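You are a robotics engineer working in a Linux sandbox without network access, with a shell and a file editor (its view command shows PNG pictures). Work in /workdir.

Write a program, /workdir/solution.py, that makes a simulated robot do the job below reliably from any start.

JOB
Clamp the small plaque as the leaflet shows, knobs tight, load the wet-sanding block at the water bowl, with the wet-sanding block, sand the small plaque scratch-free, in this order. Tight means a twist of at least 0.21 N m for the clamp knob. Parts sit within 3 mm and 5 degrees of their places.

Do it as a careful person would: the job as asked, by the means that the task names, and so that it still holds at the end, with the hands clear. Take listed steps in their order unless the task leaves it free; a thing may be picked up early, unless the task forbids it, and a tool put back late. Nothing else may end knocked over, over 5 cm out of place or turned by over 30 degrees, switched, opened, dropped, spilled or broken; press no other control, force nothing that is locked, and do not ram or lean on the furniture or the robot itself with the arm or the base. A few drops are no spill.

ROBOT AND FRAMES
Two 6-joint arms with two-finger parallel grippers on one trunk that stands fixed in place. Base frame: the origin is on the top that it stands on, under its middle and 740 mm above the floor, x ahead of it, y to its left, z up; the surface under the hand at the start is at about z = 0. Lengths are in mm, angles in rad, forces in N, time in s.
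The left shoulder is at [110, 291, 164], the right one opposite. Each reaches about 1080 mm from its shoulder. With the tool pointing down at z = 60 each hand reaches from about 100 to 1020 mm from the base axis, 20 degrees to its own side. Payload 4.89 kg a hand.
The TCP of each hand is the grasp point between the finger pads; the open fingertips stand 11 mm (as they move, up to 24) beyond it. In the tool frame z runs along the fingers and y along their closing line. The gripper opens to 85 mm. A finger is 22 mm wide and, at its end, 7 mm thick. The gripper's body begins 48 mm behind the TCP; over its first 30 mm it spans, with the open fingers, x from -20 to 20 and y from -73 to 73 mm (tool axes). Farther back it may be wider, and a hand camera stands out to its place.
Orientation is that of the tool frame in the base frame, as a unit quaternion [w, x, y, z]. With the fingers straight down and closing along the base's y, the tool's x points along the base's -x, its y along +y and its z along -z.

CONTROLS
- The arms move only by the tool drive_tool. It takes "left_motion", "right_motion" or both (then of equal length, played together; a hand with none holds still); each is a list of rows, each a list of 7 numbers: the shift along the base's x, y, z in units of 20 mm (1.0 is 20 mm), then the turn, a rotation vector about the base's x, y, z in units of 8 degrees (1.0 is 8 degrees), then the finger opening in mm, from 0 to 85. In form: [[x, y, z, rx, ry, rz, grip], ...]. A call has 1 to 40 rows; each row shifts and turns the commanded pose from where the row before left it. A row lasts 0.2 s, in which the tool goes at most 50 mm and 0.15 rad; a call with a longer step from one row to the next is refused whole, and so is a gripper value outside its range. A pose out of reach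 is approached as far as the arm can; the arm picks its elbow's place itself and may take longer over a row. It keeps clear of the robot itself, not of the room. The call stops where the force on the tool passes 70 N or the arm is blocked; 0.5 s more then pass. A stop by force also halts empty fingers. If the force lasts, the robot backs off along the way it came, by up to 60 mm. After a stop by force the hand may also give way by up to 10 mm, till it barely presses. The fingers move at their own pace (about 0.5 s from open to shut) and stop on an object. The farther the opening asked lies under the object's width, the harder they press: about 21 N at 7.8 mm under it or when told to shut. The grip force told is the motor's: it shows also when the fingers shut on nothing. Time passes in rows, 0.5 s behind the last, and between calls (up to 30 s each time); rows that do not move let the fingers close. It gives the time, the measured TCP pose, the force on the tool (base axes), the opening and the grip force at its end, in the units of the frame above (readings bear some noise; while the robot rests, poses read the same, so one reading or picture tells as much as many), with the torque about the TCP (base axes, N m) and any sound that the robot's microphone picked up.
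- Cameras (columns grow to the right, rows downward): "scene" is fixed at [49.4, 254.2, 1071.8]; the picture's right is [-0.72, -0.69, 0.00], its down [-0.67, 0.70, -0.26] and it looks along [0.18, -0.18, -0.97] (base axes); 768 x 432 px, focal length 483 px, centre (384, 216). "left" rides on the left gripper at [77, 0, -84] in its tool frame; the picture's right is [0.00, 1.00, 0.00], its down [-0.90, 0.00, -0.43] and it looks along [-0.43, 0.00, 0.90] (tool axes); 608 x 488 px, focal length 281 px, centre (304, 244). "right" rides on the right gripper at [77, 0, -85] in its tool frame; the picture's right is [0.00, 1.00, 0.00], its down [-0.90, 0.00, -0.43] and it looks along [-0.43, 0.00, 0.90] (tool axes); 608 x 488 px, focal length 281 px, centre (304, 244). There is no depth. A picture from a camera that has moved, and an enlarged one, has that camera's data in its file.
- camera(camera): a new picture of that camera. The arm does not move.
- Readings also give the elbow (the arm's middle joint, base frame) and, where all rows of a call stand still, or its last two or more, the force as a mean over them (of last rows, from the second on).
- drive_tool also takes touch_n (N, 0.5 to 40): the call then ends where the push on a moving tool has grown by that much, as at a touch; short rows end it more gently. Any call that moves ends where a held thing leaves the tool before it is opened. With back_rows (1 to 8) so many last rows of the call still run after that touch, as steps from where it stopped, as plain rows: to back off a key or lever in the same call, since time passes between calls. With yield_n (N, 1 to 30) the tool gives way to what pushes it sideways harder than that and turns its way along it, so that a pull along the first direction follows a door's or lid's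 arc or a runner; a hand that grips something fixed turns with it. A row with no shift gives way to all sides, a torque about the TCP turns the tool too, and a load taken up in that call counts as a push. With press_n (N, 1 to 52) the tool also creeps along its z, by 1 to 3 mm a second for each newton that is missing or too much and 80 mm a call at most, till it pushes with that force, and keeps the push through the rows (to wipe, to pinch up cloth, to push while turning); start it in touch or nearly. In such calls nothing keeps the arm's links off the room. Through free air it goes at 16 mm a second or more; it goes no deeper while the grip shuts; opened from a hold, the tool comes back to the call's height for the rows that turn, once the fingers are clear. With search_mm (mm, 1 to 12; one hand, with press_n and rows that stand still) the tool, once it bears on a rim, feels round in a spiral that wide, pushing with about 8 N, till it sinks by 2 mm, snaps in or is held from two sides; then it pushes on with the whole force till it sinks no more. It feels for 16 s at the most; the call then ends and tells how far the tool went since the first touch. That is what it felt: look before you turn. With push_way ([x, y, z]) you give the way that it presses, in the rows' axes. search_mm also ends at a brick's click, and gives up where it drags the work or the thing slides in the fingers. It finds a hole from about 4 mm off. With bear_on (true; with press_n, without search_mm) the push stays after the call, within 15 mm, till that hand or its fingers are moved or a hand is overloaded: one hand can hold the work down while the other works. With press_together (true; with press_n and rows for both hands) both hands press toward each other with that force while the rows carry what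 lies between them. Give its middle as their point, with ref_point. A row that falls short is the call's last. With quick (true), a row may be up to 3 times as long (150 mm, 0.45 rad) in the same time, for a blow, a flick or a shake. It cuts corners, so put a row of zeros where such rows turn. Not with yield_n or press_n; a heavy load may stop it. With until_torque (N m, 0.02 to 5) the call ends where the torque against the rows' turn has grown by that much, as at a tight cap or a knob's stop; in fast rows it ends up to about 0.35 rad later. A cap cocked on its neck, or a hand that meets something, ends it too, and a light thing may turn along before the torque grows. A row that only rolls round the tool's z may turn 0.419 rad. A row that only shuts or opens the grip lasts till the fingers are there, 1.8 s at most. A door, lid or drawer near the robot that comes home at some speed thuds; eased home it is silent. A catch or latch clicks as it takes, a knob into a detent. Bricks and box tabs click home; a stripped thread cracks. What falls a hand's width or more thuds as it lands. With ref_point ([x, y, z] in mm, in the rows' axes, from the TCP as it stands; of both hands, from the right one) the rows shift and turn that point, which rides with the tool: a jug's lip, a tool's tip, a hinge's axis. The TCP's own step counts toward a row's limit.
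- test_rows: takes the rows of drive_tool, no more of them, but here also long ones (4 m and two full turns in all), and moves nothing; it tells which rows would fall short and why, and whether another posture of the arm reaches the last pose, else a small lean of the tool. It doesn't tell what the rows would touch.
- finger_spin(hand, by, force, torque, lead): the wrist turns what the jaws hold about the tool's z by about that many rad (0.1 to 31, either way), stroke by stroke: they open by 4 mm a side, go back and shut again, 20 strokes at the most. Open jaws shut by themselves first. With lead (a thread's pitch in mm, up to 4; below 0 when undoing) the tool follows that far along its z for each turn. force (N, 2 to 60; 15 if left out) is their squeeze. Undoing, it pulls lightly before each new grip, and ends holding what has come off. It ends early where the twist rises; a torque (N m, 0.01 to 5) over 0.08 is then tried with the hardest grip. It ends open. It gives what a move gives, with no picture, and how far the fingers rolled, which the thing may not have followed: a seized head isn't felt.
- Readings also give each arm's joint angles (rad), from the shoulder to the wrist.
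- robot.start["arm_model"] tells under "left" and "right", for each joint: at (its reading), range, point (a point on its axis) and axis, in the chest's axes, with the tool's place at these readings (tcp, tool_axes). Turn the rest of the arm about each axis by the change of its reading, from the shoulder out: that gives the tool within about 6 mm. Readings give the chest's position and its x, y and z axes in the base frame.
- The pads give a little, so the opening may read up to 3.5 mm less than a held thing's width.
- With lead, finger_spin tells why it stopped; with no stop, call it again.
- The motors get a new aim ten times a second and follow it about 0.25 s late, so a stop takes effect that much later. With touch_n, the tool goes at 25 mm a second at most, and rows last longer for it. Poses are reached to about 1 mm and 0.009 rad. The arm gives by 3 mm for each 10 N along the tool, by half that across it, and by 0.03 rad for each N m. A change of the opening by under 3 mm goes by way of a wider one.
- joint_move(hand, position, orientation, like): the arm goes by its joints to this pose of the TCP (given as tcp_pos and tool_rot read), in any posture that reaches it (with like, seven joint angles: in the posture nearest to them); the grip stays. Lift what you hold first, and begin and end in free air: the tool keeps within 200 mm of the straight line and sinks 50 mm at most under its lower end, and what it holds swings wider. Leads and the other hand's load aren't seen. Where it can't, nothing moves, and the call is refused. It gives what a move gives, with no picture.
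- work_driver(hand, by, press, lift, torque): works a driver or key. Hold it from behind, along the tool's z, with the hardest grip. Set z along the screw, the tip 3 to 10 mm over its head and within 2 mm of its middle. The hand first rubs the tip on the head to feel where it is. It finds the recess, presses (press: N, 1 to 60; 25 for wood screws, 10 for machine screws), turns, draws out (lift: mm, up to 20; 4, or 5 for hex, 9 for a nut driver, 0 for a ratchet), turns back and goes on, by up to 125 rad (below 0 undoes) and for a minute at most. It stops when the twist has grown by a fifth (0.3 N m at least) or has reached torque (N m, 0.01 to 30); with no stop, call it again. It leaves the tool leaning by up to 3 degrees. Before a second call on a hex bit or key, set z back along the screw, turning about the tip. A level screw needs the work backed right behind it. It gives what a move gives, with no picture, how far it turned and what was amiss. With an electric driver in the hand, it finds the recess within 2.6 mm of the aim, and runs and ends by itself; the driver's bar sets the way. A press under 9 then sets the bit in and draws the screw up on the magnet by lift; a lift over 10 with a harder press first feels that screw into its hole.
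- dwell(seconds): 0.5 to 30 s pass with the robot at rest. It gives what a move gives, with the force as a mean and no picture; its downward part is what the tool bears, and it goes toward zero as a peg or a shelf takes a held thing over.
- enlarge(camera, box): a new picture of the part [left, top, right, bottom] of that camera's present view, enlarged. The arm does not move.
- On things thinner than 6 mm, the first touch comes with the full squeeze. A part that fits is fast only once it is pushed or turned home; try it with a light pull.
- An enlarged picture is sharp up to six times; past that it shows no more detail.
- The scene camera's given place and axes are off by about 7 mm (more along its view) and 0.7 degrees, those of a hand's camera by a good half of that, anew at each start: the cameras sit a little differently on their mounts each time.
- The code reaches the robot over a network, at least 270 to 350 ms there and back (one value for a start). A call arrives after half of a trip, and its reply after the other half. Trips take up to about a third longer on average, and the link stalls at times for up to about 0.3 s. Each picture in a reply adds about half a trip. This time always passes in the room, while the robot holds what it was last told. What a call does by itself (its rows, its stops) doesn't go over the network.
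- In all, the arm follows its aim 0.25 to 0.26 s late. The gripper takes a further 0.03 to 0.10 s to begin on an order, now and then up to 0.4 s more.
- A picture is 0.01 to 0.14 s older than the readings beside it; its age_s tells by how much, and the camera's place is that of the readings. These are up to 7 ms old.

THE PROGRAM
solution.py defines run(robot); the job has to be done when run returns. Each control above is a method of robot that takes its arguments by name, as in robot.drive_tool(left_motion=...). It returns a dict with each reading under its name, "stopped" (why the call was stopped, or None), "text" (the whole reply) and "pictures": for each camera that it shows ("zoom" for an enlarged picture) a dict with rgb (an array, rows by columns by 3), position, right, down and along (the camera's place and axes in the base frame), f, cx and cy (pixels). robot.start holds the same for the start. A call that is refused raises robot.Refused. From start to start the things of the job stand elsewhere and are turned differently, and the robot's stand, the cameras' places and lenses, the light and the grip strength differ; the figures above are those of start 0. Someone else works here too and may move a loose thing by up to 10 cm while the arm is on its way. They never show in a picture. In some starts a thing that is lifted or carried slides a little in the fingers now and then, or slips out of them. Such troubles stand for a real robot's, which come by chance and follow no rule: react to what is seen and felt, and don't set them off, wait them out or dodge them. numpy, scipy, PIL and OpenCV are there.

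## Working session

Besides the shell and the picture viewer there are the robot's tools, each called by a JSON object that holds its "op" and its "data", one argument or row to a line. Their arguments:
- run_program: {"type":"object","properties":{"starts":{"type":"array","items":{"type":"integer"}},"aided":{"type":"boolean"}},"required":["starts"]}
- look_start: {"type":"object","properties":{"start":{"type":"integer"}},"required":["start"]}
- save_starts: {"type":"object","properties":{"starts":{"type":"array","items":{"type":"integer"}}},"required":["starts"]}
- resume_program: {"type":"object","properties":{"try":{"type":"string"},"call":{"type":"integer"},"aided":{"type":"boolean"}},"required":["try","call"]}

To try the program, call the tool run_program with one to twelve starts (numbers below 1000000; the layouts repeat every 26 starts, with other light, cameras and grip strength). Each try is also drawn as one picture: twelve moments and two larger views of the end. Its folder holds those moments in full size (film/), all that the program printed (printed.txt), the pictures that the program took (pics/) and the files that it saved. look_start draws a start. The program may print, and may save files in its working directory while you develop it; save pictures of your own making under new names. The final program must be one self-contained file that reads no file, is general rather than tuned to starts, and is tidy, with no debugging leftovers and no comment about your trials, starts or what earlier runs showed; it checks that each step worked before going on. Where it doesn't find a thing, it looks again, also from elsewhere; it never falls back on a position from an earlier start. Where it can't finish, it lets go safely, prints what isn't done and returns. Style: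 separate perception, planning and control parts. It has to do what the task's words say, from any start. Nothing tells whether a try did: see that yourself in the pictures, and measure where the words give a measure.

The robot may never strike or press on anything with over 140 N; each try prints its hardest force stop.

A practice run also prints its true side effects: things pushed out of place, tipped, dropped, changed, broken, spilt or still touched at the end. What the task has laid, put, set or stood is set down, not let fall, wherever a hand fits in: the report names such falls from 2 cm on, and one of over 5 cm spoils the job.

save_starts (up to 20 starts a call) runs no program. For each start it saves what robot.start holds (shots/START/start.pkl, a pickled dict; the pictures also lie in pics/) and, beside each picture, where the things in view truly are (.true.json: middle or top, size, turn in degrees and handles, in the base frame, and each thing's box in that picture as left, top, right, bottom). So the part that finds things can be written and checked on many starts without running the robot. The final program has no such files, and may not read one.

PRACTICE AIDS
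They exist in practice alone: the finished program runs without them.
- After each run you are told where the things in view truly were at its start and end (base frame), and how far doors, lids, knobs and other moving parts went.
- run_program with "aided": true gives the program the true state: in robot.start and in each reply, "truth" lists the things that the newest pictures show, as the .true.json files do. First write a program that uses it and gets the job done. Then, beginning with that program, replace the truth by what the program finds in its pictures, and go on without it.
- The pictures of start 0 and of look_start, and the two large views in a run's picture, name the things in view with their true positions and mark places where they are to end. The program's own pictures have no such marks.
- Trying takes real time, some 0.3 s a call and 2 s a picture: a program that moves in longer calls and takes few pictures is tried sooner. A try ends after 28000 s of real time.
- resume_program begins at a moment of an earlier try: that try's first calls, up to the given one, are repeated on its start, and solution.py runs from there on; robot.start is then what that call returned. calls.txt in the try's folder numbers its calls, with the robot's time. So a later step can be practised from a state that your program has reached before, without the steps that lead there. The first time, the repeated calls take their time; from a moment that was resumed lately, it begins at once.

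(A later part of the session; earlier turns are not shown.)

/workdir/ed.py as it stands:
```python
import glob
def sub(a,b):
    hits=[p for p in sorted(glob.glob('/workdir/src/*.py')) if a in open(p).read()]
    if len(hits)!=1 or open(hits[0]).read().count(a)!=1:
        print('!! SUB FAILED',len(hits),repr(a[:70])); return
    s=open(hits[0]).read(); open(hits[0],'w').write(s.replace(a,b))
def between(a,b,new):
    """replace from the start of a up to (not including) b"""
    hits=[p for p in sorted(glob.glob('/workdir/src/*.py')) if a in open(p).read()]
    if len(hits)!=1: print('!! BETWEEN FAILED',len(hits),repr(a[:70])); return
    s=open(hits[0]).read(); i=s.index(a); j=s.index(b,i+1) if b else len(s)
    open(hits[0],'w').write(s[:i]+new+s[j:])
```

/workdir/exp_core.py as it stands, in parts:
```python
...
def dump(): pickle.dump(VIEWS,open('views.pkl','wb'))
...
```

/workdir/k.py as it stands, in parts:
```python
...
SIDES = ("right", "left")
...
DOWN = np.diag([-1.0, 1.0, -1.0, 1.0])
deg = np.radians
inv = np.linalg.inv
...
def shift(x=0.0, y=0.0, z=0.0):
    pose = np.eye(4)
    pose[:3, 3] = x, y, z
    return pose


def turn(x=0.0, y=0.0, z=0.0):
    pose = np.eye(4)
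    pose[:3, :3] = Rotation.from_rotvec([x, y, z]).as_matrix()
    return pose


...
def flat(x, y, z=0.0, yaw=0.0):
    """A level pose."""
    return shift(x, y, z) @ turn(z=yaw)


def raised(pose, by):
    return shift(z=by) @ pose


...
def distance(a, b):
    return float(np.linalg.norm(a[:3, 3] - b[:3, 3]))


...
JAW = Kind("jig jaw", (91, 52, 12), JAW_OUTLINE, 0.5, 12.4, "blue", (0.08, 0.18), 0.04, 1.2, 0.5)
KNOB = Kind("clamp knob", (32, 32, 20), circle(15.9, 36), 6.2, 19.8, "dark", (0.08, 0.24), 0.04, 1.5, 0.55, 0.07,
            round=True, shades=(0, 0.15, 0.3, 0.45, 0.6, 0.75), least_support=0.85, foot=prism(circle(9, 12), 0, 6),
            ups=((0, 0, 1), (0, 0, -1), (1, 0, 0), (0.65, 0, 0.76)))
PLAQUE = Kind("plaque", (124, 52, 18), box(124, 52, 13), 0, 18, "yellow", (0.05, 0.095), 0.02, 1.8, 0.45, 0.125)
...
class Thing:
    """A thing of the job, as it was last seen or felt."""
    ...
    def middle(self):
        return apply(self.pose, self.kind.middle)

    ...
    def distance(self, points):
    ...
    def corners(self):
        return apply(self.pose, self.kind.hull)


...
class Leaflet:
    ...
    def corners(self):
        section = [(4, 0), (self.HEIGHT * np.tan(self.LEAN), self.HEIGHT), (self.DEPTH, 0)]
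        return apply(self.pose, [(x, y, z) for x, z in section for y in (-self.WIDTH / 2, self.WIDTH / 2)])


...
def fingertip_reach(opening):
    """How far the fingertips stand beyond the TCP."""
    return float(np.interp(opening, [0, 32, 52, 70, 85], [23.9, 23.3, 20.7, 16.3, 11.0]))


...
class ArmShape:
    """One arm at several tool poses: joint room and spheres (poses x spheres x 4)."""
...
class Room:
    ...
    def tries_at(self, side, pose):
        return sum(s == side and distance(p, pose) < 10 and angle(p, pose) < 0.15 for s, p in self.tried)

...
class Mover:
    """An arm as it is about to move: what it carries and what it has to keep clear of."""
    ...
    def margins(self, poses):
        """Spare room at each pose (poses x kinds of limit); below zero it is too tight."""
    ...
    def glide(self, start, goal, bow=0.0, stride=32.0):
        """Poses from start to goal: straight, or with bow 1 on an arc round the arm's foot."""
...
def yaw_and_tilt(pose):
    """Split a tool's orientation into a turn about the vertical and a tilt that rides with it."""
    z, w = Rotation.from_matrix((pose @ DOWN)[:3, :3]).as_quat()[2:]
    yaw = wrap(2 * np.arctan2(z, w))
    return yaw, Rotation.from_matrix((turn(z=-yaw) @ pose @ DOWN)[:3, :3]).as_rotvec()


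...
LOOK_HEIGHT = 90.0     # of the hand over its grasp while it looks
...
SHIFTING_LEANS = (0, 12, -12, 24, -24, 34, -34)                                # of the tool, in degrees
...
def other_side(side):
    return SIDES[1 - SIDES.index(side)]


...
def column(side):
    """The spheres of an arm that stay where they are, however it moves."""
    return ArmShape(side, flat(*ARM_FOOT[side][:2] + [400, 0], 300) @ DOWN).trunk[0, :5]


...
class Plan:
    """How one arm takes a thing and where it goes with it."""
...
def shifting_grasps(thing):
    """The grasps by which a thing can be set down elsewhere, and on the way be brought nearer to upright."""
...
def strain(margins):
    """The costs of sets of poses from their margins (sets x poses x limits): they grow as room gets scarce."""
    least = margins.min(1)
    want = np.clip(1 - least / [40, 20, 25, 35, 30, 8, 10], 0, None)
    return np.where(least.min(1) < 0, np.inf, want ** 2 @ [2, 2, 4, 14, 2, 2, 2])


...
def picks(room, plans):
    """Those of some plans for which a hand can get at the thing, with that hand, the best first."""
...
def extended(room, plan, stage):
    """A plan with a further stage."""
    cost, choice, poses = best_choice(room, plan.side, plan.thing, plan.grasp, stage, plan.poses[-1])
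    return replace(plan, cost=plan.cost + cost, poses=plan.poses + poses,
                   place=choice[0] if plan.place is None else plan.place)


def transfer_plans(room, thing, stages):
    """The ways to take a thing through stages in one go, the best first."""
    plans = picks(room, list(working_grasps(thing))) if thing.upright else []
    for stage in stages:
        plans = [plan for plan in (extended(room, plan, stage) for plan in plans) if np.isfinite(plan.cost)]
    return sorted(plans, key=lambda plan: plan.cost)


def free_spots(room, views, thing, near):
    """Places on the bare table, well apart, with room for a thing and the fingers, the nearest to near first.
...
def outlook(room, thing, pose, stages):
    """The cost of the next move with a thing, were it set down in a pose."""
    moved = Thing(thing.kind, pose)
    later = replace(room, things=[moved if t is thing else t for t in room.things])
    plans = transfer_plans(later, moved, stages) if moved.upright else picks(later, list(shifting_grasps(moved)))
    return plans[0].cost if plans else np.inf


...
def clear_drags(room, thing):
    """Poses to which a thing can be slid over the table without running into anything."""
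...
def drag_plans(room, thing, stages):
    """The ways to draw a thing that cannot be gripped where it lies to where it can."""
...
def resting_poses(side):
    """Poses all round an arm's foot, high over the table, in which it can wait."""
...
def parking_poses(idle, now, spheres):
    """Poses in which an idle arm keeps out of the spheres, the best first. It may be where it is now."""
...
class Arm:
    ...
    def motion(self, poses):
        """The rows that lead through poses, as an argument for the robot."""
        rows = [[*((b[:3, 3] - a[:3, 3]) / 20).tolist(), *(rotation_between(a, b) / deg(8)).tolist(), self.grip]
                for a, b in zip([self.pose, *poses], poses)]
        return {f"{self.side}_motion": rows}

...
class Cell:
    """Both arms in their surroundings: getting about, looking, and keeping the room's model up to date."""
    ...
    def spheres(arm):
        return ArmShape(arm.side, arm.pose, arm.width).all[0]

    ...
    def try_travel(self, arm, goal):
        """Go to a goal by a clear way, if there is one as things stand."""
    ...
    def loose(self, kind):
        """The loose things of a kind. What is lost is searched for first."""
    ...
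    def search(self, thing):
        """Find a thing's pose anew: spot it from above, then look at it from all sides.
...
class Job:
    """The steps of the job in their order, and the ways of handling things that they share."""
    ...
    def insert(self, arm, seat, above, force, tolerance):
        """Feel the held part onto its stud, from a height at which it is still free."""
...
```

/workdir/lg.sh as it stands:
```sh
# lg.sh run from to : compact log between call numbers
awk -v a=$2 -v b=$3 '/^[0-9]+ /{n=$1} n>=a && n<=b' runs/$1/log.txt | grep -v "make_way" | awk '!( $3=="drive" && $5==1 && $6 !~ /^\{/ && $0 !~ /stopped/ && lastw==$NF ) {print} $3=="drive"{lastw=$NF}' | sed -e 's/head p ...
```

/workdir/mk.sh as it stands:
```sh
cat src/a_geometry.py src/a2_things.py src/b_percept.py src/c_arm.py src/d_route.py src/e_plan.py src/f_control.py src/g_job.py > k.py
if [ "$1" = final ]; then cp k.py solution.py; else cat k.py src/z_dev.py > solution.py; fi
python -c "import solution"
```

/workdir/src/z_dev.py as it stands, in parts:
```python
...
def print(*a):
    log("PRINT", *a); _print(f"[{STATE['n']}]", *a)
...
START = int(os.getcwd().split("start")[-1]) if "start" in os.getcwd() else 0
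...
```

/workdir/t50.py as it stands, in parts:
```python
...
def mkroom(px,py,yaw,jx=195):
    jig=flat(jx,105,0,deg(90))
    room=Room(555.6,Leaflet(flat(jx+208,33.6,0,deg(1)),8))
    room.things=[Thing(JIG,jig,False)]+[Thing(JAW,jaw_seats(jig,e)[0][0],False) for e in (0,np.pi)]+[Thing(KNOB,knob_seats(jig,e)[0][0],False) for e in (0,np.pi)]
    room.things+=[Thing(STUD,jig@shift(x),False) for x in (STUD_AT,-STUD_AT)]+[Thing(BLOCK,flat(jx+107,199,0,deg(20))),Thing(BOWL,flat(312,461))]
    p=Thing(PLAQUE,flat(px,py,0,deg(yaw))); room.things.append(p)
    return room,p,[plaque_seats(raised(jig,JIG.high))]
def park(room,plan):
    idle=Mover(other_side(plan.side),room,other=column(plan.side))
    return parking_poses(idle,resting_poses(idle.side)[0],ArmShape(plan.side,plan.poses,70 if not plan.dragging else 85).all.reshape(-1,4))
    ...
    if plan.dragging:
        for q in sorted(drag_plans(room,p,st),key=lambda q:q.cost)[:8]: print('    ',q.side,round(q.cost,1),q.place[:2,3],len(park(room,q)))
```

```bash
cd /workdir && cat > e12.py <<'EOF'
import sys; sys.path.insert(0,'/workdir')
from ed import sub,between
between('def outlook(', 'def clear_drags(', '''def outlook(room, thing, pose, stages=None):
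    """The cost of the next move with a thing, were it to lie in a pose: through stages, or else just of lifting it."""
    moved = Thing(thing.kind, pose)
    later = replace(room, things=[moved if t is thing else t for t in room.things])
    direct = stages and moved.upright
    plans = transfer_plans(later, moved, stages) if direct else picks(later, list(shifting_grasps(moved)))
    return plans[0].cost if plans else np.inf


def workable(room, plans, most):
    """The cheapest of those plans that leave the other arm a place to wait in."""
    def leaves_room(plan):
        idle = Mover(other_side(plan.side), room, other=column(plan.side))
        return parking_poses(idle, resting_poses(idle.side)[0], ArmShape(plan.side, plan.poses).all.reshape(-1, 4))

    plans = sorted((plan for plan in plans if np.isfinite(plan.cost)), key=lambda plan: plan.cost)
    return list(itertools.islice(filter(leaves_room, plans[:40]), most))


def relay_plans(room, views, thing, stages):
    """The ways to set a thing down somewhere else, from where it is easier to go on."""
    lifts = picks(room, list(shifting_grasps(thing)))
    lifts = [plan for side in SIDES for plan in [plan for plan in lifts if plan.side == side][:8]]
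    plans = []
    for spots in itertools.islice(free_spots(room, views, thing, thing.middle), 12 * bool(lifts)):
        moves = [extended(room, plan, [[spot @ plan.attitude]]) for plan in lifts for spot in spots]
        plans += [replace(plan, cost=plan.cost + 1 + outlook(room, thing, plan.place, stages))
                  for plan in workable(room, moves, 4)]
        plans = [plan for plan in plans if np.isfinite(plan.cost)]
        if len(plans) >= 20:
            break
    return plans


''')
sub('''        if (gaps >= np.minimum(gaps[:, :1] - 0.5, 4)).all() and spheres[-1, :, 0].min() > min(body[:, 0].min(), 40):
''','''        nears_edge = way[0] < -1 and spheres[-1, :, 0].min() < 40
        if (gaps >= np.minimum(gaps[:, :1] - 0.5, 4)).all() and not nears_edge:
''')
between('def drag_plans(', '@functools.cache\ndef resting_poses', '''def drag_plans(room, thing):
    """The ways to draw a thing that cannot be gripped where it lies to where it can."""
    top = shift(*thing.middle[:2], thing.corners()[:, 2].max())
    touches = [(top @ turn(z=deg(yaw)) @ turn(y=deg(lean)) @ DOWN @ shift(z=-fingertip_reach(0)), (lean / 24) ** 2)
               for yaw in range(0, 360, 30) for lean in SHIFTING_LEANS]
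    plans = []
    for place in clear_drags(room, thing):
        ahead = min(outlook(room, thing, place), 25) - distance(place, thing.pose) / 80
        for side in SIDES:
            ways = [[tool, raised(tool, LOOK_HEIGHT), place @ inv(thing.pose) @ tool] for tool, _ in touches]
            mover = Mover(side, room, 0.0, None, column(other_side(side)), (thing,))
            costs = strain(mover.margins(ways).reshape(len(ways), 3, -1)) + ahead + 2 * room.tries_at(side, place)
            costs += [cost + 2 * room.tries_at(side, tool) for tool, cost in touches]
            plans += [Plan(thing, inv(thing.pose) @ way[0], cost, None, side, way, place, True)
                      for way, cost in zip(ways, costs)]
    return workable(room, plans, 1)


def best_plan(room, views, things, stages):
    """The best way to get one of some things through stages, or towards that; None if there is none."""
    plans = [plan for thing in things for plan in workable(room, transfer_plans(room, thing, stages), 1)]
    if all(plan.cost > 5 for plan in plans):
        plans += [plan for thing in things for plan in relay_plans(room, views, thing, stages)]
    if all(plan.thing.fumbles >= 5 for plan in plans):
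        plans = [plan for thing in things for plan in drag_plans(room, thing)] or plans
    return min(plans, key=lambda plan: plan.cost + distance(plan.thing.pose, plan.place) / 400, default=None)


''')
sub("# side and tool pose of each grasp that was attempted","# side and pose of each grasp and drag that was attempted")
sub('''        start, above, end = plan.poses
        self.cell.make_way''','''        start, above, end = plan.poses
        self.room.tried += [(arm.side, start), (arm.side, plan.place)]
        self.cell.make_way''')
EOF
python e12.py && sh mk.sh && sed -i 's/drag_plans(room,p,st)/drag_plans(room,p)/' t50.py && python t50.py && python t51.py | tail -44 && cat > t54.py <<'EOF'
from t50 import *
for px,py,yaw in [(36,285,-178),(70,285,-177),(60,300,0),(100,300,90),(150,330,45),(20,270,90)]:
    room,p,st=mkroom(px,py,yaw); p.fumbles=5
    for n in range(3):
        t=time.time(); plan=best_plan(room,[],[p],st)
        if plan is None: print(px,py,'none'); break
        y,tl=yaw_and_tilt(plan.poses[0])
        print(px,py,plan.side,plan.dragging,round(plan.cost,1),plan.place[:2,3],np.degrees(y).round(),np.degrees(tl),'parks',len(park(room,plan)),round(time.time()-t,1))
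        room.tried+=[(plan.side,plan.poses[0]),(plan.side,plan.place)]
EOF
python t54.py
```

```text
36 285 right relay 6.2 [ 160. -140.] [ -8.3 283.5  24.7] 2.0 [  0. -12.   0.] parks 6 9.8
36 290 right relay 7.8 [ 160. -140.] [-12.4 288.3  25.5] 2.0 [  0. -24.   0.] parks 8 10.0
36 294 right relay 9.2 [ 160. -140.] [-12.4 292.3  25.5] 2.0 [  0. -24.   0.] parks 7 10.1
40 292 right relay 9.5 [ 160. -140.] [ -8.4 290.3  25.5] 2.0 [  0. -24.   0.] parks 7 12.2
70 285 right relay 10.8 [ 160. -140.] [114.3 286.5  24.7] -178.0 [ -0. -12.  -0.] parks 11 15.8
70 280 right relay 8.7 [ 160. -140.] [118.4 281.7  25.5] 2.0 [-0. 24.  0.] parks 4 15.2
lifts 16
False [ 160. -140.] 7.597478536531017
spots [array([420., 340.]), array([460., 380.]), array([ 160., -140.]), array([500., 340.]), array([ 220., -140.]), array([480., 440.])]
right [ 160. -140.] 7.6 8
right [ 160. -140.] 7.6 5
right [ 160. -140.] 7.6 5
right [ 220. -140.] 7.6 8
right [ 220. -140.] 7.6 8
right [ 220. -140.] 7.6 5
right [ 220. -140.] 7.6 5
right [ 160. -140.] 7.9 8
right [420. 340.] 8.6 3
right [460. 380.] 8.6 5
right [460. 380.] 8.7 5
right [420. 340.] 8.8 1
right [460. 380.] 8.9 8
right [420. 340.] 10.2 5
right [500. 340.] 10.2 8
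right [460. 380.] 10.3 12
right [500. 340.] 10.4 5
right [500. 340.] 10.6 4
right [500. 340.] 10.7 5
right [420. 340.] 12.1 3
spots [array([400., 340.]), array([440., 380.]), array([480., 340.]), array([ 160., -140.]), array([480., 420.]), array([ 220., -140.])]
right [ 160. -140.] 7.6 8
right [ 160. -140.] 7.6 5
right [ 160. -140.] 7.6 5
right [ 160. -140.] 7.9 8
right [400. 340.] 8.2 2
right [440. 380.] 8.3 5
right [440. 380.] 8.3 2
right [400. 340.] 8.6 7
right [440. 380.] 8.9 8
right [400. 340.] 9.0 5
right [400. 340.] 9.9 2
right [480. 420.] 10.0 8
right [480. 340.] 10.1 7
right [480. 340.] 10.1 5
right [480. 420.] 10.3 12
right [480. 340.] 10.5 1
right [480. 340.] 10.5 2
right [440. 380.] 11.0 12
right [480. 420.] 11.0 2
right [480. 420.] 11.1 1
36 285 right True -0.8 [ 36. 205.] 120.0 [  0. -12.   0.] parks 3 19.4
36 285 right True 0.1 [ 36. 250.] 60.0 [  0. -12.   0.] parks 6 17.8
36 285 right True 1.4 [ 53.5 254.7] 90.0 [  0. -12.   0.] parks 4 15.6
70 285 right True 26.0 [100.3 302.5] 120.0 [  0. -12.   0.] parks 5 17.2
70 285 right True 28.1 [100.3 302.5] 90.0 [  0. -12.   0.] parks 3 17.6
70 285 right True 30.1 [100.3 302.5] 150.0 [ -0. -12.  -0.] parks 4 12.3
60 300 right True 1.5 [ 60. 220.] 90.0 [  0. -12.   0.] parks 3 2.4
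60 300 right True 3.7 [ 60. 220.] 60.0 [  0. -12.   0.] parks 4 2.4
60 300 right True 5.7 [ 60. 220.] 120.0 [  0. -12.   0.] parks 2 2.5
100 300 right True -0.0 [ 60.  230.7] 120.0 [  0. -12.   0.] parks 4 2.7
100 300 right True 0.6 [ 82.5 269.7] 90.0 [  0. -12.   0.] parks 1 2.7
100 300 right True 1.0 [ 69.7 282.5] 150.0 [ -0. -12.  -0.] parks 4 3.0
150 330 right True -0.1 [230. 330.] 150.0 [ -0. -12.  -0.] parks 24 13.5
150 330 left True 1.0 [230. 330.] 150.0 [ -0. -34.  -0.] parks 208 12.7
150 330 right True 1.9 [230. 330.] 120.0 [  0. -12.   0.] parks 12 12.7
20 270 right True -1.0 [ 20. 190.] 30.0 [0. 0. 0.] parks 4 4.0
20 270 right True -1.0 [ 60.  200.7] 60.0 [0. 0. 0.] parks 4 4.2
20 270 right True -0.4 [ 55. 270.] 90.0 [0. 0. 0.] parks 3 4.2
```

```bash
cd /workdir && cat > e13.py <<'EOF'
import sys; sys.path.insert(0,'/workdir')
from ed import sub,between
sub("nears_edge = way[0] < -1 and spheres[-1, :, 0].min() < 40","nears_edge = way[0] < -1 and thing.middle[0] + way[0] < 40")
sub("if START >= 100000:\n","""if START >= 600000:
    # practice: make it drag things
    _fetch = Job.fetch; DRAGGED = set()
    def fetch(self, kind, stages):
        if kind not in DRAGGED and kind in ((PLAQUE,) if START < 700000 else (PLAQUE, JAW, KNOB)):
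            DRAGGED.add(kind)
            for thing in self.cell.loose(kind): thing.fumbles = 5
        return _fetch(self, kind, stages)
    Job.fetch = fetch
elif START >= 100000:
""")
EOF
python e13.py && sh mk.sh && python t54.py | sed -n '4,6p'; python -c "print([(s,s%26) for s in (600017,600043,700013,700039,700001,700008,197,223)])"
```

```text
70 285 right True 1.3 [ 52.5 254.7] 60.0 [  0. -12.   0.] parks 4 13.4
70 285 right True 3.3 [ 52.5 254.7] 90.0 [  0. -12.   0.] parks 3 13.6
70 285 right True 5.3 [ 52.5 254.7] 120.0 [  0. -12.   0.] parks 5 14.5
[(600017, 15), (600043, 15), (700013, 15), (700039, 15), (700001, 3), (700008, 10), (197, 15), (223, 15)]
```

{"op": "run_program", "data": {
  "starts": [600017,600043,700013,700001,700008,197,223,249],
  "aided": true
}}

```text
start 600017: the program ran to its end; ended at 898 s after 296 calls; force stops 0; side effects: none; picture: runs/042_start600017/film.png
truly, at the start (base frame, mm): small plaque middle [36.0, 285.0, 9.0], turned -178.0 degrees; jig jaw middle [71.0, -121.0, 6.0], turned -152.0 degrees; jig jaw middle [60.0, 116.0, 6.0], turned -150.0 degrees; clamp knob middle [340.0, -111.0, 10.0], turned 65.0 degrees; clamp knob middle [289.0, -173.0, 10.0], turned -41.0 degrees; wet-sanding block middle [302.0, 199.0, 21.0], turned 20.0 degrees; water bowl middle [312.0, 461.0, 22.0], turned 54.0 degrees; sanding leaflet middle [507.0, 33.0, 133.0], turned -89.0 degrees
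truly, at the end (base frame, mm): small plaque middle [195.0, 105.0, 25.0], turned -90.0 degrees; jig jaw middle [194.0, 8.0, 22.0], turned -90.0 degrees; jig jaw middle [196.0, 202.0, 22.0], turned 90.0 degrees; clamp knob middle [195.0, 229.0, 38.0], turned 46.0 degrees; clamp knob middle [195.0, -19.0, 38.0], turned -61.0 degrees; wet-sanding block middle [302.0, 199.0, 21.0], turned 20.0 degrees; water bowl middle [312.0, 461.0, 22.0], turned 54.0 degrees; sanding leaflet middle [507.0, 33.0, 133.0], turned -89.0 degrees; orange t-shirt middle [253.0, -317.0, 31.0]

start 600043: the program ran to its end; ended at 899 s after 306 calls; force stops 0; side effects: none; picture: runs/042_start600043/film.png
truly, at the start (base frame, mm): jig jaw middle [71.0, -121.0, 6.0], turned -152.0 degrees; jig jaw middle [60.0, 116.0, 6.0], turned -150.0 degrees; clamp knob middle [340.0, -111.0, 10.0], turned 65.0 degrees; clamp knob middle [289.0, -173.0, 10.0], turned -41.0 degrees; wet-sanding block middle [302.0, 199.0, 21.0], turned 20.0 degrees; water bowl middle [312.0, 461.0, 22.0], turned 54.0 degrees; sanding leaflet middle [507.0, 33.0, 133.0], turned -89.0 degrees
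truly, at the end (base frame, mm): small plaque middle [196.0, 104.0, 25.0], turned -90.0 degrees; jig jaw middle [194.0, 8.0, 22.0], turned -91.0 degrees; jig jaw middle [195.0, 202.0, 22.0], turned 90.0 degrees; clamp knob middle [195.0, 229.0, 38.0], turned 53.0 degrees; clamp knob middle [195.0, -19.0, 38.0], turned -66.0 degrees; wet-sanding block middle [303.0, 199.0, 21.0], turned 20.0 degrees; water bowl middle [312.0, 461.0, 22.0], turned 54.0 degrees; sanding leaflet middle [507.0, 33.0, 133.0], turned -89.0 degrees; orange t-shirt middle [253.0, -317.0, 31.0]

start 700013: the program ran to its end; ended at 1129 s after 392 calls; force stops 0; side effects: none; picture: runs/042_start700013/film.png
truly, at the start (base frame, mm): small plaque middle [36.0, 285.0, 9.0], turned -178.0 degrees; jig jaw middle [71.0, -121.0, 6.0], turned -152.0 degrees; jig jaw middle [60.0, 116.0, 6.0], turned -150.0 degrees; clamp knob middle [340.0, -111.0, 10.0], turned 65.0 degrees; clamp knob middle [289.0, -173.0, 10.0], turned -41.0 degrees; wet-sanding block middle [302.0, 199.0, 21.0], turned 20.0 degrees; water bowl middle [312.0, 461.0, 22.0], turned 54.0 degrees; sanding leaflet middle [507.0, 33.0, 133.0], turned -89.0 degrees
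truly, at the end (base frame, mm): small plaque middle [196.0, 105.0, 25.0], turned 90.0 degrees; jig jaw middle [195.0, 8.0, 22.0], turned -90.0 degrees; jig jaw middle [194.0, 202.0, 22.0], turned 90.0 degrees; clamp knob middle [195.0, 229.0, 38.0], turned 44.0 degrees; clamp knob middle [195.0, -19.0, 38.0], turned -75.0 degrees; wet-sanding block middle [301.0, 198.0, 21.0], turned 20.0 degrees; water bowl middle [312.0, 461.0, 22.0], turned 54.0 degrees; sanding leaflet middle [507.0, 33.0, 133.0], turned -89.0 degrees; orange t-shirt middle [253.0, -317.0, 31.0]

start 700001: the program ran to its end; ended at 1033 s after 357 calls; force stops 0; side effects: none; picture: runs/042_start700001/film.png
truly, at the start (base frame, mm): small plaque middle [370.0, 310.0, 9.0], turned 1.0 degrees; jig jaw middle [129.0, -10.0, 6.0], turned 173.0 degrees; jig jaw middle [214.0, -217.0, 6.0], turned 89.0 degrees; clamp knob middle [410.0, 22.0, 10.0], turned 139.0 degrees; clamp knob middle [416.0, -74.0, 10.0], turned -124.0 degrees; wet-sanding block middle [429.0, 133.0, 21.0], turned -161.0 degrees; water bowl middle [352.0, 446.0, 22.0], turned 80.0 degrees; sanding leaflet middle [598.0, 193.0, 133.0], turned -86.0 degrees; orange t-shirt middle [353.0, -317.0, 31.0]
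truly, at the end (base frame, mm): small plaque middle [295.0, 105.0, 25.0], turned 90.0 degrees; jig jaw middle [296.0, 202.0, 22.0], turned 90.0 degrees; jig jaw middle [295.0, 8.0, 22.0], turned -90.0 degrees; clamp knob middle [295.0, 229.0, 38.0], turned 121.0 degrees; clamp knob middle [295.0, -19.0, 38.0], turned -136.0 degrees; wet-sanding block middle [429.0, 133.0, 21.0], turned -161.0 degrees; water bowl middle [352.0, 446.0, 22.0], turned 80.0 degrees; sanding leaflet middle [598.0, 193.0, 133.0], turned -86.0 degrees; orange t-shirt middle [353.0, -317.0, 31.0]

start 700008: the program ran to its end; ended at 1213 s after 431 calls; force stops 0; side effects: none; picture: runs/042_start700008/film.png
truly, at the start (base frame, mm): small plaque middle [355.0, 409.0, 9.0], turned -2.0 degrees; jig jaw middle [164.0, 208.0, 6.0], turned 86.0 degrees; jig jaw middle [69.0, 123.0, 6.0], turned 120.0 degrees; clamp knob middle [434.0, 148.0, 10.0], turned 19.0 degrees; clamp knob middle [359.0, -34.0, 10.0], turned 98.0 degrees; wet-sanding block middle [418.0, 284.0, 21.0], turned -156.0 degrees; water bowl middle [253.0, 550.0, 22.0], turned 88.0 degrees; sanding leaflet middle [606.0, 175.0, 133.0], turned -92.0 degrees; orange t-shirt middle [353.0, -217.0, 31.0]
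truly, at the end (base frame, mm): small plaque middle [295.0, 205.0, 25.0], turned -90.0 degrees; jig jaw middle [295.0, 108.0, 22.0], turned -90.0 degrees; jig jaw middle [295.0, 302.0, 22.0], turned 90.0 degrees; clamp knob middle [295.0, 81.0, 38.0], turned -15.0 degrees; clamp knob middle [295.0, 329.0, 38.0], turned 96.0 degrees; wet-sanding block middle [417.0, 283.0, 21.0], turned -156.0 degrees; water bowl middle [253.0, 550.0, 22.0], turned 88.0 degrees; sanding leaflet middle [606.0, 175.0, 133.0], turned -92.0 degrees; orange t-shirt middle [353.0, -217.0, 31.0]
[119] Setback (fit the first jaw): the jig jaw is no longer where it was.

start 197: the program ran to its end; ended at 926 s after 325 calls; force stops 0; side effects: none; picture: runs/042_start197/film.png
truly, at the start (base frame, mm): small plaque middle [36.0, 285.0, 9.0], turned -178.0 degrees; jig jaw middle [71.0, -121.0, 6.0], turned -152.0 degrees; jig jaw middle [60.0, 116.0, 6.0], turned -150.0 degrees; clamp knob middle [340.0, -111.0, 10.0], turned 65.0 degrees; clamp knob middle [289.0, -173.0, 10.0], turned -41.0 degrees; wet-sanding block middle [302.0, 199.0, 21.0], turned 20.0 degrees; water bowl middle [312.0, 461.0, 22.0], turned 54.0 degrees; sanding leaflet middle [507.0, 33.0, 133.0], turned -89.0 degrees
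truly, at the end (base frame, mm): small plaque middle [79.0, 319.0, 9.0], turned -177.0 degrees; jig jaw middle [195.0, 8.0, 22.0], turned -90.0 degrees; jig jaw middle [194.0, 202.0, 22.0], turned 90.0 degrees; clamp knob middle [195.0, 229.0, 38.0], turned 46.0 degrees; clamp knob middle [195.0, -19.0, 38.0], turned -60.0 degrees; wet-sanding block middle [302.0, 199.0, 21.0], turned 20.0 degrees; water bowl middle [312.0, 461.0, 22.0], turned 54.0 degrees
[200] Setback (lay the plaque between the jaws): the plaque is no longer where it was.
[250] Setback (lay the plaque between the jaws): the right hand does not get to its place.
[258] Setback (lay the plaque between the jaws): the right hand does not get to its place.
[266] Setback (lay the plaque between the jaws): the right hand does not get to its place.
[274] Setback (lay the plaque between the jaws): the right hand does not get to its place.
[282] Setback (lay the plaque between the jaws): the right hand does not get to its place.
[293] Setback (lay the plaque between the jaws): the right hand does not get to its place.
[307] Setback (lay the plaque between the jaws): the right hand does not get to its place.
[317] Setback (lay the plaque between the jaws): the right hand does not get to its place.
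[324] Setback (lay the plaque between the jaws): the right hand does not get to its place.
[325] Stopped: could not lay the plaque between the jaws. Not done: lay the plaque between the jaws; wet the block and sand the plaque; put the block back.

start 223: the program ran to its end; ended at 969 s after 351 calls; force stops 0; side effects: none; picture: runs/042_start223/film.png
truly, at the start (base frame, mm): small plaque middle [36.0, 285.0, 9.0], turned -178.0 degrees; jig jaw middle [71.0, -121.0, 6.0], turned -152.0 degrees; jig jaw middle [60.0, 116.0, 6.0], turned -150.0 degrees; clamp knob middle [340.0, -111.0, 10.0], turned 65.0 degrees; clamp knob middle [289.0, -173.0, 10.0], turned -41.0 degrees; wet-sanding block middle [302.0, 199.0, 21.0], turned 20.0 degrees; water bowl middle [312.0, 461.0, 22.0], turned 54.0 degrees; sanding leaflet middle [507.0, 33.0, 133.0], turned -89.0 degrees; orange t-shirt middle [253.0, -317.0, 31.0]
truly, at the end (base frame, mm): small plaque middle [195.0, 105.0, 25.0], turned 90.0 degrees; jig jaw middle [195.0, 8.0, 22.0], turned -90.0 degrees; jig jaw middle [196.0, 202.0, 22.0], turned 90.0 degrees; clamp knob middle [195.0, 229.0, 38.0], turned 54.0 degrees; clamp knob middle [195.0, -19.0, 38.0], turned -60.0 degrees; wet-sanding block middle [302.0, 199.0, 21.0], turned 20.0 degrees; water bowl middle [312.0, 461.0, 22.0], turned 54.0 degrees; sanding leaflet middle [507.0, 33.0, 133.0], turned -89.0 degrees; orange t-shirt middle [253.0, -317.0, 31.0]
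[85] Setback (fit the first jaw): the jig jaw slipped out of the fingers.
[236] Setback (lay the plaque between the jaws): the right hand does not get to its place.

start 249: the program ran to its end; ended at 1097 s after 421 calls; force stops 0; side effects: none; picture: runs/042_start249/film.png
truly, at the start (base frame, mm): small plaque middle [36.0, 285.0, 9.0], turned -178.0 degrees; jig jaw middle [71.0, -121.0, 6.0], turned -152.0 degrees; jig jaw middle [60.0, 116.0, 6.0], turned -150.0 degrees; clamp knob middle [340.0, -111.0, 10.0], turned 65.0 degrees; clamp knob middle [289.0, -173.0, 10.0], turned -41.0 degrees; wet-sanding block middle [302.0, 199.0, 21.0], turned 20.0 degrees; water bowl middle [312.0, 461.0, 22.0], turned 54.0 degrees; sanding leaflet middle [507.0, 33.0, 133.0], turned -89.0 degrees
truly, at the end (base frame, mm): small plaque middle [194.0, 105.0, 25.0], turned 90.0 degrees; jig jaw middle [195.0, 8.0, 22.0], turned -90.0 degrees; jig jaw middle [194.0, 202.0, 22.0], turned 91.0 degrees; clamp knob middle [195.0, -19.0, 38.0], turned 43.0 degrees; clamp knob middle [195.0, 229.0, 38.0], turned -65.0 degrees; wet-sanding block middle [301.0, 197.0, 21.0], turned 20.0 degrees; water bowl middle [312.0, 461.0, 22.0], turned 54.0 degrees; sanding leaflet middle [507.0, 33.0, 133.0], turned -89.0 degrees; orange t-shirt middle [253.0, -317.0, 31.0]
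[86] Setback (fit the first jaw): the jig jaw slipped out of the fingers.
[154] Setback (fit the second jaw): the jig jaw slipped out of the fingers.
[207] Setback (tighten the first knob): the clamp knob is no longer where it was.
```

```bash
cd /workdir && sh lg.sh 042_start197 196 330 235 | grep -v "camera\| test " | awk '{k=$3 $4 $5} k!=last || /fit|>>|PRINT/ {print} {last=k}' | cut -c1-235 | head -110
```

```text
  fit confirm plaque (37.4,284.2,0.0|-177.6|0.0,0.0) -> (37.0,284.4,0.0|-178.0|0.0,0.0) seen 1.00 sup 0.99 true [36.0, 285.0, 9.0] -178.0 0
198 t670 r 4  (-11.2,282.4,70.1|2.3|-0.2,-24.4) f [-0.4, 0.9, 0.3] w 70.3 
199 t674 r 18 {'touch_n': 6} (-11.2,282.7,24.8|1.9|-0.1,-24.3) f [0.6, 0.7, -0.8] w 70.3 
  fit confirm plaque (37.0,284.4,0.0|-178.0|0.0,0.0) -> (82.5,292.9,0.0|-161.1|0.0,0.0) seen 1.00 sup 0.17 true [79.0, 319.0, 9.0] -177.0 0
PRINT Setback (lay the plaque between the jaws): the plaque is no longer where it was.
201 t678 r 8  (-10.9,282.6,115.7|1.9|-0.1,-24.3) f [0.9, 0.1, 0.5] w 70.3 
>> search 
203 t683 r 15  (248.4,-43.5,341.3|44.8|0.3,0.2) f [0.1, -0.1, 0.2] w 70.3 
205 t687 l 14  (220.9,354.8,260.8|-0.2|0.2,0.2) f [0.2, -0.7, 0.5] w 85.4 
208 t693 l 21  (221.0,354.5,260.8|150.3|0.0,-0.1) f [0.5, 0.3, -0.2] w 85.4 
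211 t702 l 34  (221.2,353.9,260.9|-100.3|0.0,-0.0) f [0.2, 0.2, 0.4] w 85.4 
214 t705 r 7  (159.2,55.4,260.1|0.0|-0.1,-0.0) f [-0.8, -0.8, 0.2] w 70.3 
  fit locate plaque [ 79.8 305.5   9. ] [0.0] -> (79.4,320.3,0.0|3.5|0.0,0.0) up [0. 0. 1.] seen 0.57 sup 0.89 true [79.0, 319.0, 9.0] -177.0 0
218 t713 r 21  (160.4,55.1,260.1|150.2|0.3,-0.1) f [0.1, -0.1, 0.5] w 84.7 
221 t722 r 34  (160.4,55.4,260.0|-100.0|-0.4,-0.1) f [-0.2, -0.1, -1.0] w 84.7 
224 t732 l 40  (194.9,489.4,679.7|89.8|-0.5,-0.0) f [0.8, 0.8, 0.0] w 85.4 
227 t737 r 14  (-15.2,274.8,120.2|0.0|0.0,0.2) f [-0.1, 0.6, 0.4] w 84.7 
230 t742 r 17  (112.8,249.7,120.2|119.7|0.3,-0.3) f [-0.5, -0.2, -0.8] w 84.7 
233 t747 r 13  (248.5,-43.5,339.7|45.1|0.1,-0.1) f [0.7, 0.1, -0.3] w 84.7 
235 t753 l 19  (106.3,183.7,679.6|-45.0|-0.1,0.3) f [0.1, 0.1, -0.4] w 85.4 
237 t758 r 19  (143.2,305.5,120.1|179.7|-0.0,0.2) f [0.7, 0.7, 0.2] w 84.7 
  fit locate plaque [ 79.8 305.5   9. ] [0.0] -> (79.0,319.1,0.0|-176.6|0.0,0.0) up [0. 0. 1.] seen 0.70 sup 0.98 true [79.0, 319.0, 9.0] -177.0 0
>> drag right plaque cost 11.4 grasp (0.6,9.7,39.8|-93.4|-0.0,-24.0)
240 t770 r 19  (247.8,-42.5,341.1|44.6|0.3,-0.1) f [-1.0, -0.4, 0.2] w 84.7 
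242 t776 l 19  (195.2,490.4,679.8|90.1|0.1,-0.1) f [-0.3, 0.5, -0.6] w 85.4 
245 t781 r 14  (80.0,307.9,129.4|90.2|-0.5,-23.9) f [-0.5, 0.3, -0.7] w 0.0 
246 t783 r 6  (79.4,309.7,92.8|90.2|-0.0,-23.7) f [0.3, -0.2, 0.6] w 0.0 right hand out of reach, approached as far as the arm can: row 4 (row 4: the arm would meet the robot's body; short by 10.0 mm and 0.0 rad) | 
247 t784 r 3  (79.5,309.7,93.0|90.0|-0.1,-23.7) f [0.2, -0.7, -0.3] w 0.0 right hand out of reach, approached as far as the arm can: row 1 (row 1: the arm would meet the robot's body; short by 11.0 mm and 0.0 rad) | 
PRINT Setback (lay the plaque between the jaws): the right hand does not get to its place.
251 t788 r 2  (79.2,309.2,117.1|90.2|-0.0,-23.7) f [-0.3, 0.2, 0.6] w 0.0 
>> drag right plaque cost 13.4 grasp (0.8,13.3,37.8|-93.4|-0.0,-34.0)
253 t795 r 2  (79.6,305.0,128.3|90.0|-0.0,-34.1) f [-1.2, 0.1, -0.8] w 0.0 
254 t796 r 6  (79.0,305.3,88.5|90.0|-0.0,-34.1) f [-1.0, -0.5, -0.4] w 0.0 right hand out of reach, approached as far as the arm can: row 4 (row 4: the arm would meet the robot's body; short by 7.0 mm and 0.0 rad) | 
255 t798 r 3  (79.0,305.4,88.9|90.0|-0.0,-34.1) f [0.5, -0.6, 0.2] w 0.0 right hand out of reach, approached as far as the arm can: row 1 (row 1: the arm would meet the robot's body; short by 10.0 mm and 0.0 rad) | 
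258 t801 r 3  (78.7,305.3,78.0|90.0|-0.0,-34.1) f [0.2, 0.1, -0.1] w 0.0 right hand out of reach, approached as far as the arm can: row 2 (row 2: the arm would meet the robot's body; short by 10.0 mm and 0.0 rad) | 
PRINT Setback (lay the plaque between the jaws): the right hand does not get to its place.
259 t802 r 4  (78.8,305.4,117.2|90.0|-0.0,-34.1) f [-0.1, -0.8, 0.5] w 0.0 
>> drag right plaque cost 15.6 grasp (-4.3,8.7,39.8|-63.4|0.0,-24.0)
261 t809 r 6  (84.7,310.2,129.5|120.0|-0.1,-24.3) f [-0.3, 0.3, -0.2] w 0.0 
262 t810 r 6  (84.4,310.7,93.0|119.8|-0.0,-24.2) f [0.2, -0.2, 0.7] w 0.0 right hand out of reach, approached as far as the arm can: row 4 (row 4: the arm would meet the robot's body; short by 10.0 mm and 0.0 rad) | 
263 t811 r 3  (84.4,310.7,93.3|119.8|-0.0,-24.2) f [-0.5, 0.6, 0.6] w 0.0 right hand out of reach, approached as far as the arm can: row 1 (row 1: the arm would meet the robot's body; short by 11.0 mm and 0.0 rad) | 
PRINT Setback (lay the plaque between the jaws): the right hand does not get to its place.
267 t816 r 2  (84.6,310.8,116.8|119.8|-0.0,-24.2) f [0.5, -0.5, -0.4] w 0.0 
>> drag right plaque cost 17.8 grasp (-6.0,12.0,37.8|-63.4|0.0,-34.0)
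269 t822 r 2  (84.2,307.7,128.7|120.3|0.2,-33.8) f [0.0, 1.2, 0.3] w 0.0 
270 t824 r 6  (85.3,308.1,89.9|119.8|0.1,-33.8) f [-0.5, -0.6, 0.0] w 0.0 right hand out of reach, approached as far as the arm can: row 4 (row 4: the arm would meet the robot's body; short by 9.0 mm and 0.0 rad) | 
271 t825 r 3  (85.3,308.1,89.9|119.8|0.1,-33.8) f [0.8, -0.8, 0.4] w 0.0 right hand out of reach, approached as far as the arm can: row 1 (row 1: the arm would meet the robot's body; short by 10.0 mm and 0.0 rad) | 
272 t826 r 3  (85.3,308.1,89.9|119.8|0.2,-33.7) f [0.6, 0.4, -0.6] w 0.0 right hand out of reach, approached as far as the arm can: row 1 (row 1: the arm would meet the robot's body; short by 11.0 mm and 0.0 rad) | 
PRINT Setback (lay the plaque between the jaws): the right hand does not get to its place.
275 t830 r 3  (85.1,307.8,116.8|119.8|0.2,-33.7) f [0.0, -0.2, 0.7] w 0.0 
>> drag right plaque cost 19.5 grasp (0.3,5.0,41.4|-93.4|-0.0,-12.0)
277 t837 r 7  (78.7,314.1,132.4|90.0|-0.5,-12.2) f [0.1, 0.1, -0.8] w 0.0 
278 t838 r 6  (78.6,313.9,132.3|90.0|-0.5,-12.3) f [0.1, 0.6, -0.1] w 0.0 right hand out of reach, approached as far as the arm can: row 1 (row 1: the arm would meet the other arm; short by 12.0 mm and 0.0 rad) | 
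279 t839 r 6  (78.6,313.9,129.9|90.0|-0.4,-12.3) f [0.0, -0.9, 0.5] w 0.0 right hand out of reach, approached as far as the arm can: row 1 (row 1: the arm would meet the other arm; short by 10.0 mm and 0.0 rad) | 
280 t840 r 6  (78.6,313.9,130.1|90.0|-0.5,-12.3) f [-0.2, 0.0, 0.5] w 0.0 right hand out of reach, approached as far as the arm can: row 1 (row 1: the arm would meet the other arm; short by 11.0 mm and 0.0 rad) | 
PRINT Setback (lay the plaque between the jaws): the right hand does not get to its place.
>> drag right plaque cost 19.8 grasp (-8.1,5.4,39.8|-33.4|0.0,-24.0)
284 t853 r 14  (247.6,-42.8,341.5|45.0|0.4,-0.0) f [-0.6, -0.7, -0.4] w 0.0 
286 t858 l 19  (106.0,184.1,679.9|-45.2|-0.0,0.0) f [0.5, 0.3, -0.2] w 85.4 
288 t863 r 18  (88.4,313.6,128.3|150.3|-0.1,-24.0) f [0.2, 0.6, 0.5] w 0.0 
289 t864 r 6  (87.4,313.4,100.1|150.1|-0.2,-24.1) f [-0.1, 0.9, 0.5] w 0.0 right hand out of reach, approached as far as the arm can: row 3 (row 3: the arm would meet the other arm; short by 6.0 mm and 0.0 rad) | 
290 t866 r 4  (87.5,313.4,100.2|150.1|-0.2,-24.1) f [0.5, -0.1, 0.1] w 0.0 right hand out of reach, approached as far as the arm can: row 1 (row 1: the arm would meet the other arm; short by 10.0 mm and 0.0 rad) | 
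293 t869 r 4  (87.4,313.4,100.2|150.1|-0.2,-24.1) f [0.6, -0.2, 0.0] w 0.0 right hand out of reach, approached as far as the arm can: row 1 (row 1: the arm would meet the other arm; short by 10.0 mm and 0.0 rad) | 
PRINT Setback (lay the plaque between the jaws): the right hand does not get to its place.
294 t870 r 2  (87.1,313.9,116.9|150.1|-0.2,-24.1) f [0.1, 0.7, -0.3] w 0.0 
>> drag right plaque cost 21.5 grasp (5.4,8.1,39.8|-123.4|-0.0,-24.0)
296 t881 r 18  (248.0,-43.2,339.7|45.0|0.4,-0.0) f [-0.1, -0.2, -0.3] w 0.0 
298 t886 l 19  (193.6,489.6,560.1|90.0|-0.1,0.1) f [0.6, -0.1, 0.7] w 85.4 
300 t888 l 4  (194.2,491.2,680.2|89.9|0.1,-0.4) f [-0.1, 0.4, -0.5] w 85.4 
302 t892 r 14  (73.9,309.5,130.3|59.6|0.1,-24.0) f [0.5, 1.3, 0.6] w 0.0 
303 t894 r 6  (74.3,310.4,93.8|60.2|0.2,-24.0) f [-0.6, -0.1, -0.7] w 0.0 right hand out of reach, approached as far as the arm can: row 4 (row 4: the arm would meet the robot's body; short by 10.0 mm and 0.0 rad) | 
304 t895 r 3  (74.2,310.4,93.7|60.2|0.2,-24.0) f [0.1, 0.4, 0.3] w 0.0 right hand out of reach, approached as far as the arm can: row 1 (row 1: the arm would meet the robot's body; short by 12.0 mm and 0.0 rad) | 
PRINT Setback (lay the plaque between the jaws): the right hand does not get to its place.
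308 t900 r 2  (73.9,311.1,116.7|60.2|0.2,-24.0) f [0.9, -0.2, 0.7] w 0.0 
>> drag right plaque cost 22.1 grasp (2.7,4.1,41.4|-123.4|0.0,-12.0)
312 t907 r 4  (77.0,313.5,130.8|59.8|-0.3,-14.0) f [0.6, -0.4, -0.8] w 0.0 
313 t908 r 6  (77.0,313.4,130.8|59.8|-0.3,-14.0) f [0.0, 0.2, 1.6] w 0.0 right hand out of reach, approached as far as the arm can: row 1 (row 1: the arm would meet the other arm; short by 12.0 mm and 0.0 rad) | 
PRINT Setback (lay the plaque between the jaws): the right hand does not get to its place.
>> drag right plaque cost 22.9 grasp (12.0,6.0,37.8|-153.4|-0.0,-34.0)
319 t919 r 7  (67.0,313.4,128.8|29.9|0.0,-34.1) f [0.0, 0.4, -0.5] w 0.0 
320 t920 r 6  (67.6,312.2,88.6|30.1|-0.1,-34.2) f [0.1, 0.2, 0.0] w 0.0 right hand out of reach, approached as far as the arm can: row 4 (row 4: the arm would meet the robot's body; short by 7.0 mm and 0.0 rad) | 
321 t922 r 3  (67.6,312.2,88.9|30.2|-0.0,-34.1) f [-0.3, 0.2, 0.0] w 0.0 right hand out of reach, approached as far as the arm can: row 1 (row 1: the arm would meet the robot's body; short by 10.0 mm and 0.0 rad) | 
PRINT Setback (lay the plaque between the jaws): the right hand does not get to its place.
325 t926 r 3  (67.7,311.8,117.4|30.1|-0.1,-34.2) f [0.5, 0.0, 0.2] w 0.0 
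PRINT Stopped: could not lay the plaque between the jaws. Not done: lay the plaque between the jaws; wet the block and sand the plaque; put the block back.
calls 325 cpu 106 MB 258
```

```bash
cd /workdir && for s in 600017 600043 700013; do echo == $s; grep -E -A9 ">> drag.*plaque" runs/042_start$s/log.txt | grep -v make_way | cut -c1-200;  grep -E "fit locate plaque" runs/042_start$s/log.txt | tail -1 | cut -c1-200; done
```

```text
== 600017
>> drag right plaque cost -0.8 grasp (2.3,-4.4,41.4|117.2|0.0,-12.0)
186 t671 drive l 23  (194.8,490.2,680.1|90.2|0.0,0.3) f [-0.4, 0.3, -0.4] w 85.2 
187 t673 drive r 1  (194.9,105.5,149.9|0.2|-0.1,0.1) f [0.0, 0.5, 0.1] w 0.0 
189 t678 drive r 18  (36.1,278.5,131.3|119.5|0.3,-12.1) f [0.2, 0.2, 0.7] w 0.0 
190 t680 drive r 6  (36.4,277.0,61.8|119.9|0.3,-12.2) f [-0.1, -0.2, -0.1] w 0.0 
191 t682 drive r 21 {'touch_n': 2} (36.4,278.1,43.6|120.0|-0.1,-12.2) f [-0.9, -0.3, 0.6] w 0.0 stopped in row 9 (right hand): the force on the tool changed by as much as was asked
192 t688 drive r 21 {'press_n': 4} (36.9,198.6,43.5|120.0|-0.2,-12.2) f [0.5, -0.5, 3.3] w 0.0 
193 t690 drive r 7  (36.0,197.4,116.5|120.0|-0.2,-12.2) f [0.1, -0.8, 0.1] w 0.0 
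>> search 
  fit locate plaque [ 38.9 207.    9. ] [0.0] -> (37.2,206.9,0.0|-177.8|0.0,0.0) up [0. 0. 1.] seen 1.00 sup 0.99 true [37.0, 207.0, 9.0] -178.0 0 mid [ 37.2 206.9   9. ]
== 600043
>> drag right plaque cost -0.8 grasp (2.3,-4.4,41.4|117.5|0.0,-12.0)
188 t670 drive l 17  (191.3,490.8,679.0|90.2|0.0,0.2) f [0.2, 0.7, -0.2] w 85.5 
189 t672 drive r 1  (194.5,104.5,149.3|-0.1|-0.3,0.3) f [0.1, 0.2, 0.0] w 0.0 
191 t676 drive r 18  (32.0,277.5,131.2|119.9|-0.0,-12.1) f [0.4, 0.2, 0.7] w 0.0 
192 t678 drive r 6  (30.8,276.5,61.3|120.2|0.0,-12.0) f [0.3, 0.4, -0.1] w 0.0 
193 t681 drive r 20 {'touch_n': 2} (30.8,276.3,43.7|120.2|0.0,-12.0) f [-0.2, -0.6, 0.3] w 0.0 stopped in row 9 (right hand): the force on the tool changed by as much as was asked
194 t686 drive r 21 {'press_n': 4} (30.9,197.8,43.5|120.3|-0.1,-12.3) f [0.7, 1.9, 3.4] w 0.0 
195 t688 drive r 7  (30.7,196.2,115.2|120.2|-0.1,-12.1) f [-0.1, 0.5, -0.7] w 0.0 
>> search 
  fit locate plaque [ 37.5 206.2   9. ] [0.0] -> (35.6,206.5,0.0|5.1|0.0,0.0) up [0. 0. 1.] seen 1.00 sup 0.96 true [36.0, 207.0, 9.0] -175.0 0 mid [ 35.6 206.5   9. ]
== 700013
>> drag right plaque cost -0.8 grasp (2.4,-4.4,41.4|118.3|0.0,-12.0)
274 t903 drive l 23  (194.6,489.8,678.3|89.7|0.0,-0.2) f [-0.4, 0.0, -0.3] w 85.2 
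275 t904 drive r 1  (194.8,105.4,148.0|0.2|-0.0,-0.0) f [-1.0, -1.1, -0.4] w 0.0 
277 t909 drive r 18  (47.1,280.3,132.2|120.1|-0.3,-11.9) f [0.2, 0.0, 0.2] w 0.0 
278 t911 drive r 6  (46.8,278.6,60.3|119.8|0.1,-12.1) f [0.1, -0.4, 0.0] w 0.0 
279 t912 drive r 1  (45.4,279.9,61.9|119.9|0.2,-12.1) f [-0.7, -0.6, 0.3] w 0.0 
280 t915 drive r 21 {'touch_n': 2} (43.7,279.8,43.6|119.9|-0.2,-12.0) f [0.8, 0.8, 0.6] w 0.0 stopped in row 10 (right hand): the force on the tool changed by as much as was asked
281 t920 drive r 20 {'press_n': 4} (44.0,200.6,43.6|119.9|-0.4,-12.2) f [-1.0, 1.2, 4.5] w 0.0 
282 t922 drive r 7  (42.6,197.8,116.2|119.9|-0.3,-12.1) f [-0.1, 1.5, -0.3] w 0.0 
  fit locate plaque [ 40.7 208.3   9. ] [0.0] -> (37.5,207.3,0.0|176.3|0.0,0.0) up [0. 0. 1.] seen 1.00 sup 1.00 true [38.0, 207.0, 9.0] 176.0 0 mid [ 37.5 207.3   9. ]
```

```bash
cd /workdir && cat k.py > solution.py && cat >> solution.py <<'EOF'

import re, pickle
def run(robot):
    cell = Cell(robot); L, R = cell.arms["left"], cell.arms["right"]
    out = []
    print(cell.try_travel(R, flat(300, -150, 380, 0) @ DOWN), cell.try_travel(L, flat(194, 490, 680, deg(90)) @ DOWN), cell.try_travel(R, flat(150, 180, 200, deg(90)) @ DOWN))
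    def probe(arm, tag, centre, bearing, z, lean, roll, opening, far, step):
        # the tool leans away from the centre; roll turns it about its own axis
        def at(r):
            tips = flat(*centre, z, deg(bearing)) @ shift(r) @ turn(y=deg(lean)) @ DOWN @ turn(z=deg(roll))
            return tips @ shift(z=-fingertip_reach(opening))
        poses = [at(far - step * k) for k in range(30)]
        lead = cell.mover(arm).glide(arm.pose, raised(poses[0], 120), 0, 400)
        lead = lead[::-(1 + len(lead) // 9)][::-1]
        arm.grip = opening
        text = robot.test_rows(**arm.motion(lead + poses))["text"]
        m = re.search(r"row (\d+): ([^;]*);", text)
        k = int(m.group(1)) - 1 - len(lead) if m else None
        out.append(dict(tag=tag, side=arm.side, bearing=bearing, z=z, lean=lean, roll=roll, opening=opening, k=k, why=m and m.group(2), r=None if k is None else far - step * k, pose=None if k is None or k < 0 else poses[k], text=text[:200]))
    for bearing in (-150, -120, -90, -60, -30, 0):
        for z in (4, 18, 40, 70):
            for lean in (12, 24, 45):
                for roll in (0, 90, 180, 270):
                    for opening in (0, 70):
                        probe(R, "foot", (60, 420), bearing, z, lean, roll, opening, 190, 4)
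    for bearing in (-90, -45, 0, 45, 90):
        for z in (4, 18):
            for lean in (0, 24, 45):
                for roll in (0, 90, 180, 270):
                    for opening in (0, 70):
                        probe(R, "pole", (0, 0), bearing, z, lean, roll, opening, 160, 4)
    pickle.dump(out, open("probe.pkl", "wb"))
    print(out[0]["text"])
EOF
python -c "import solution"
```

```text
(no output)
```

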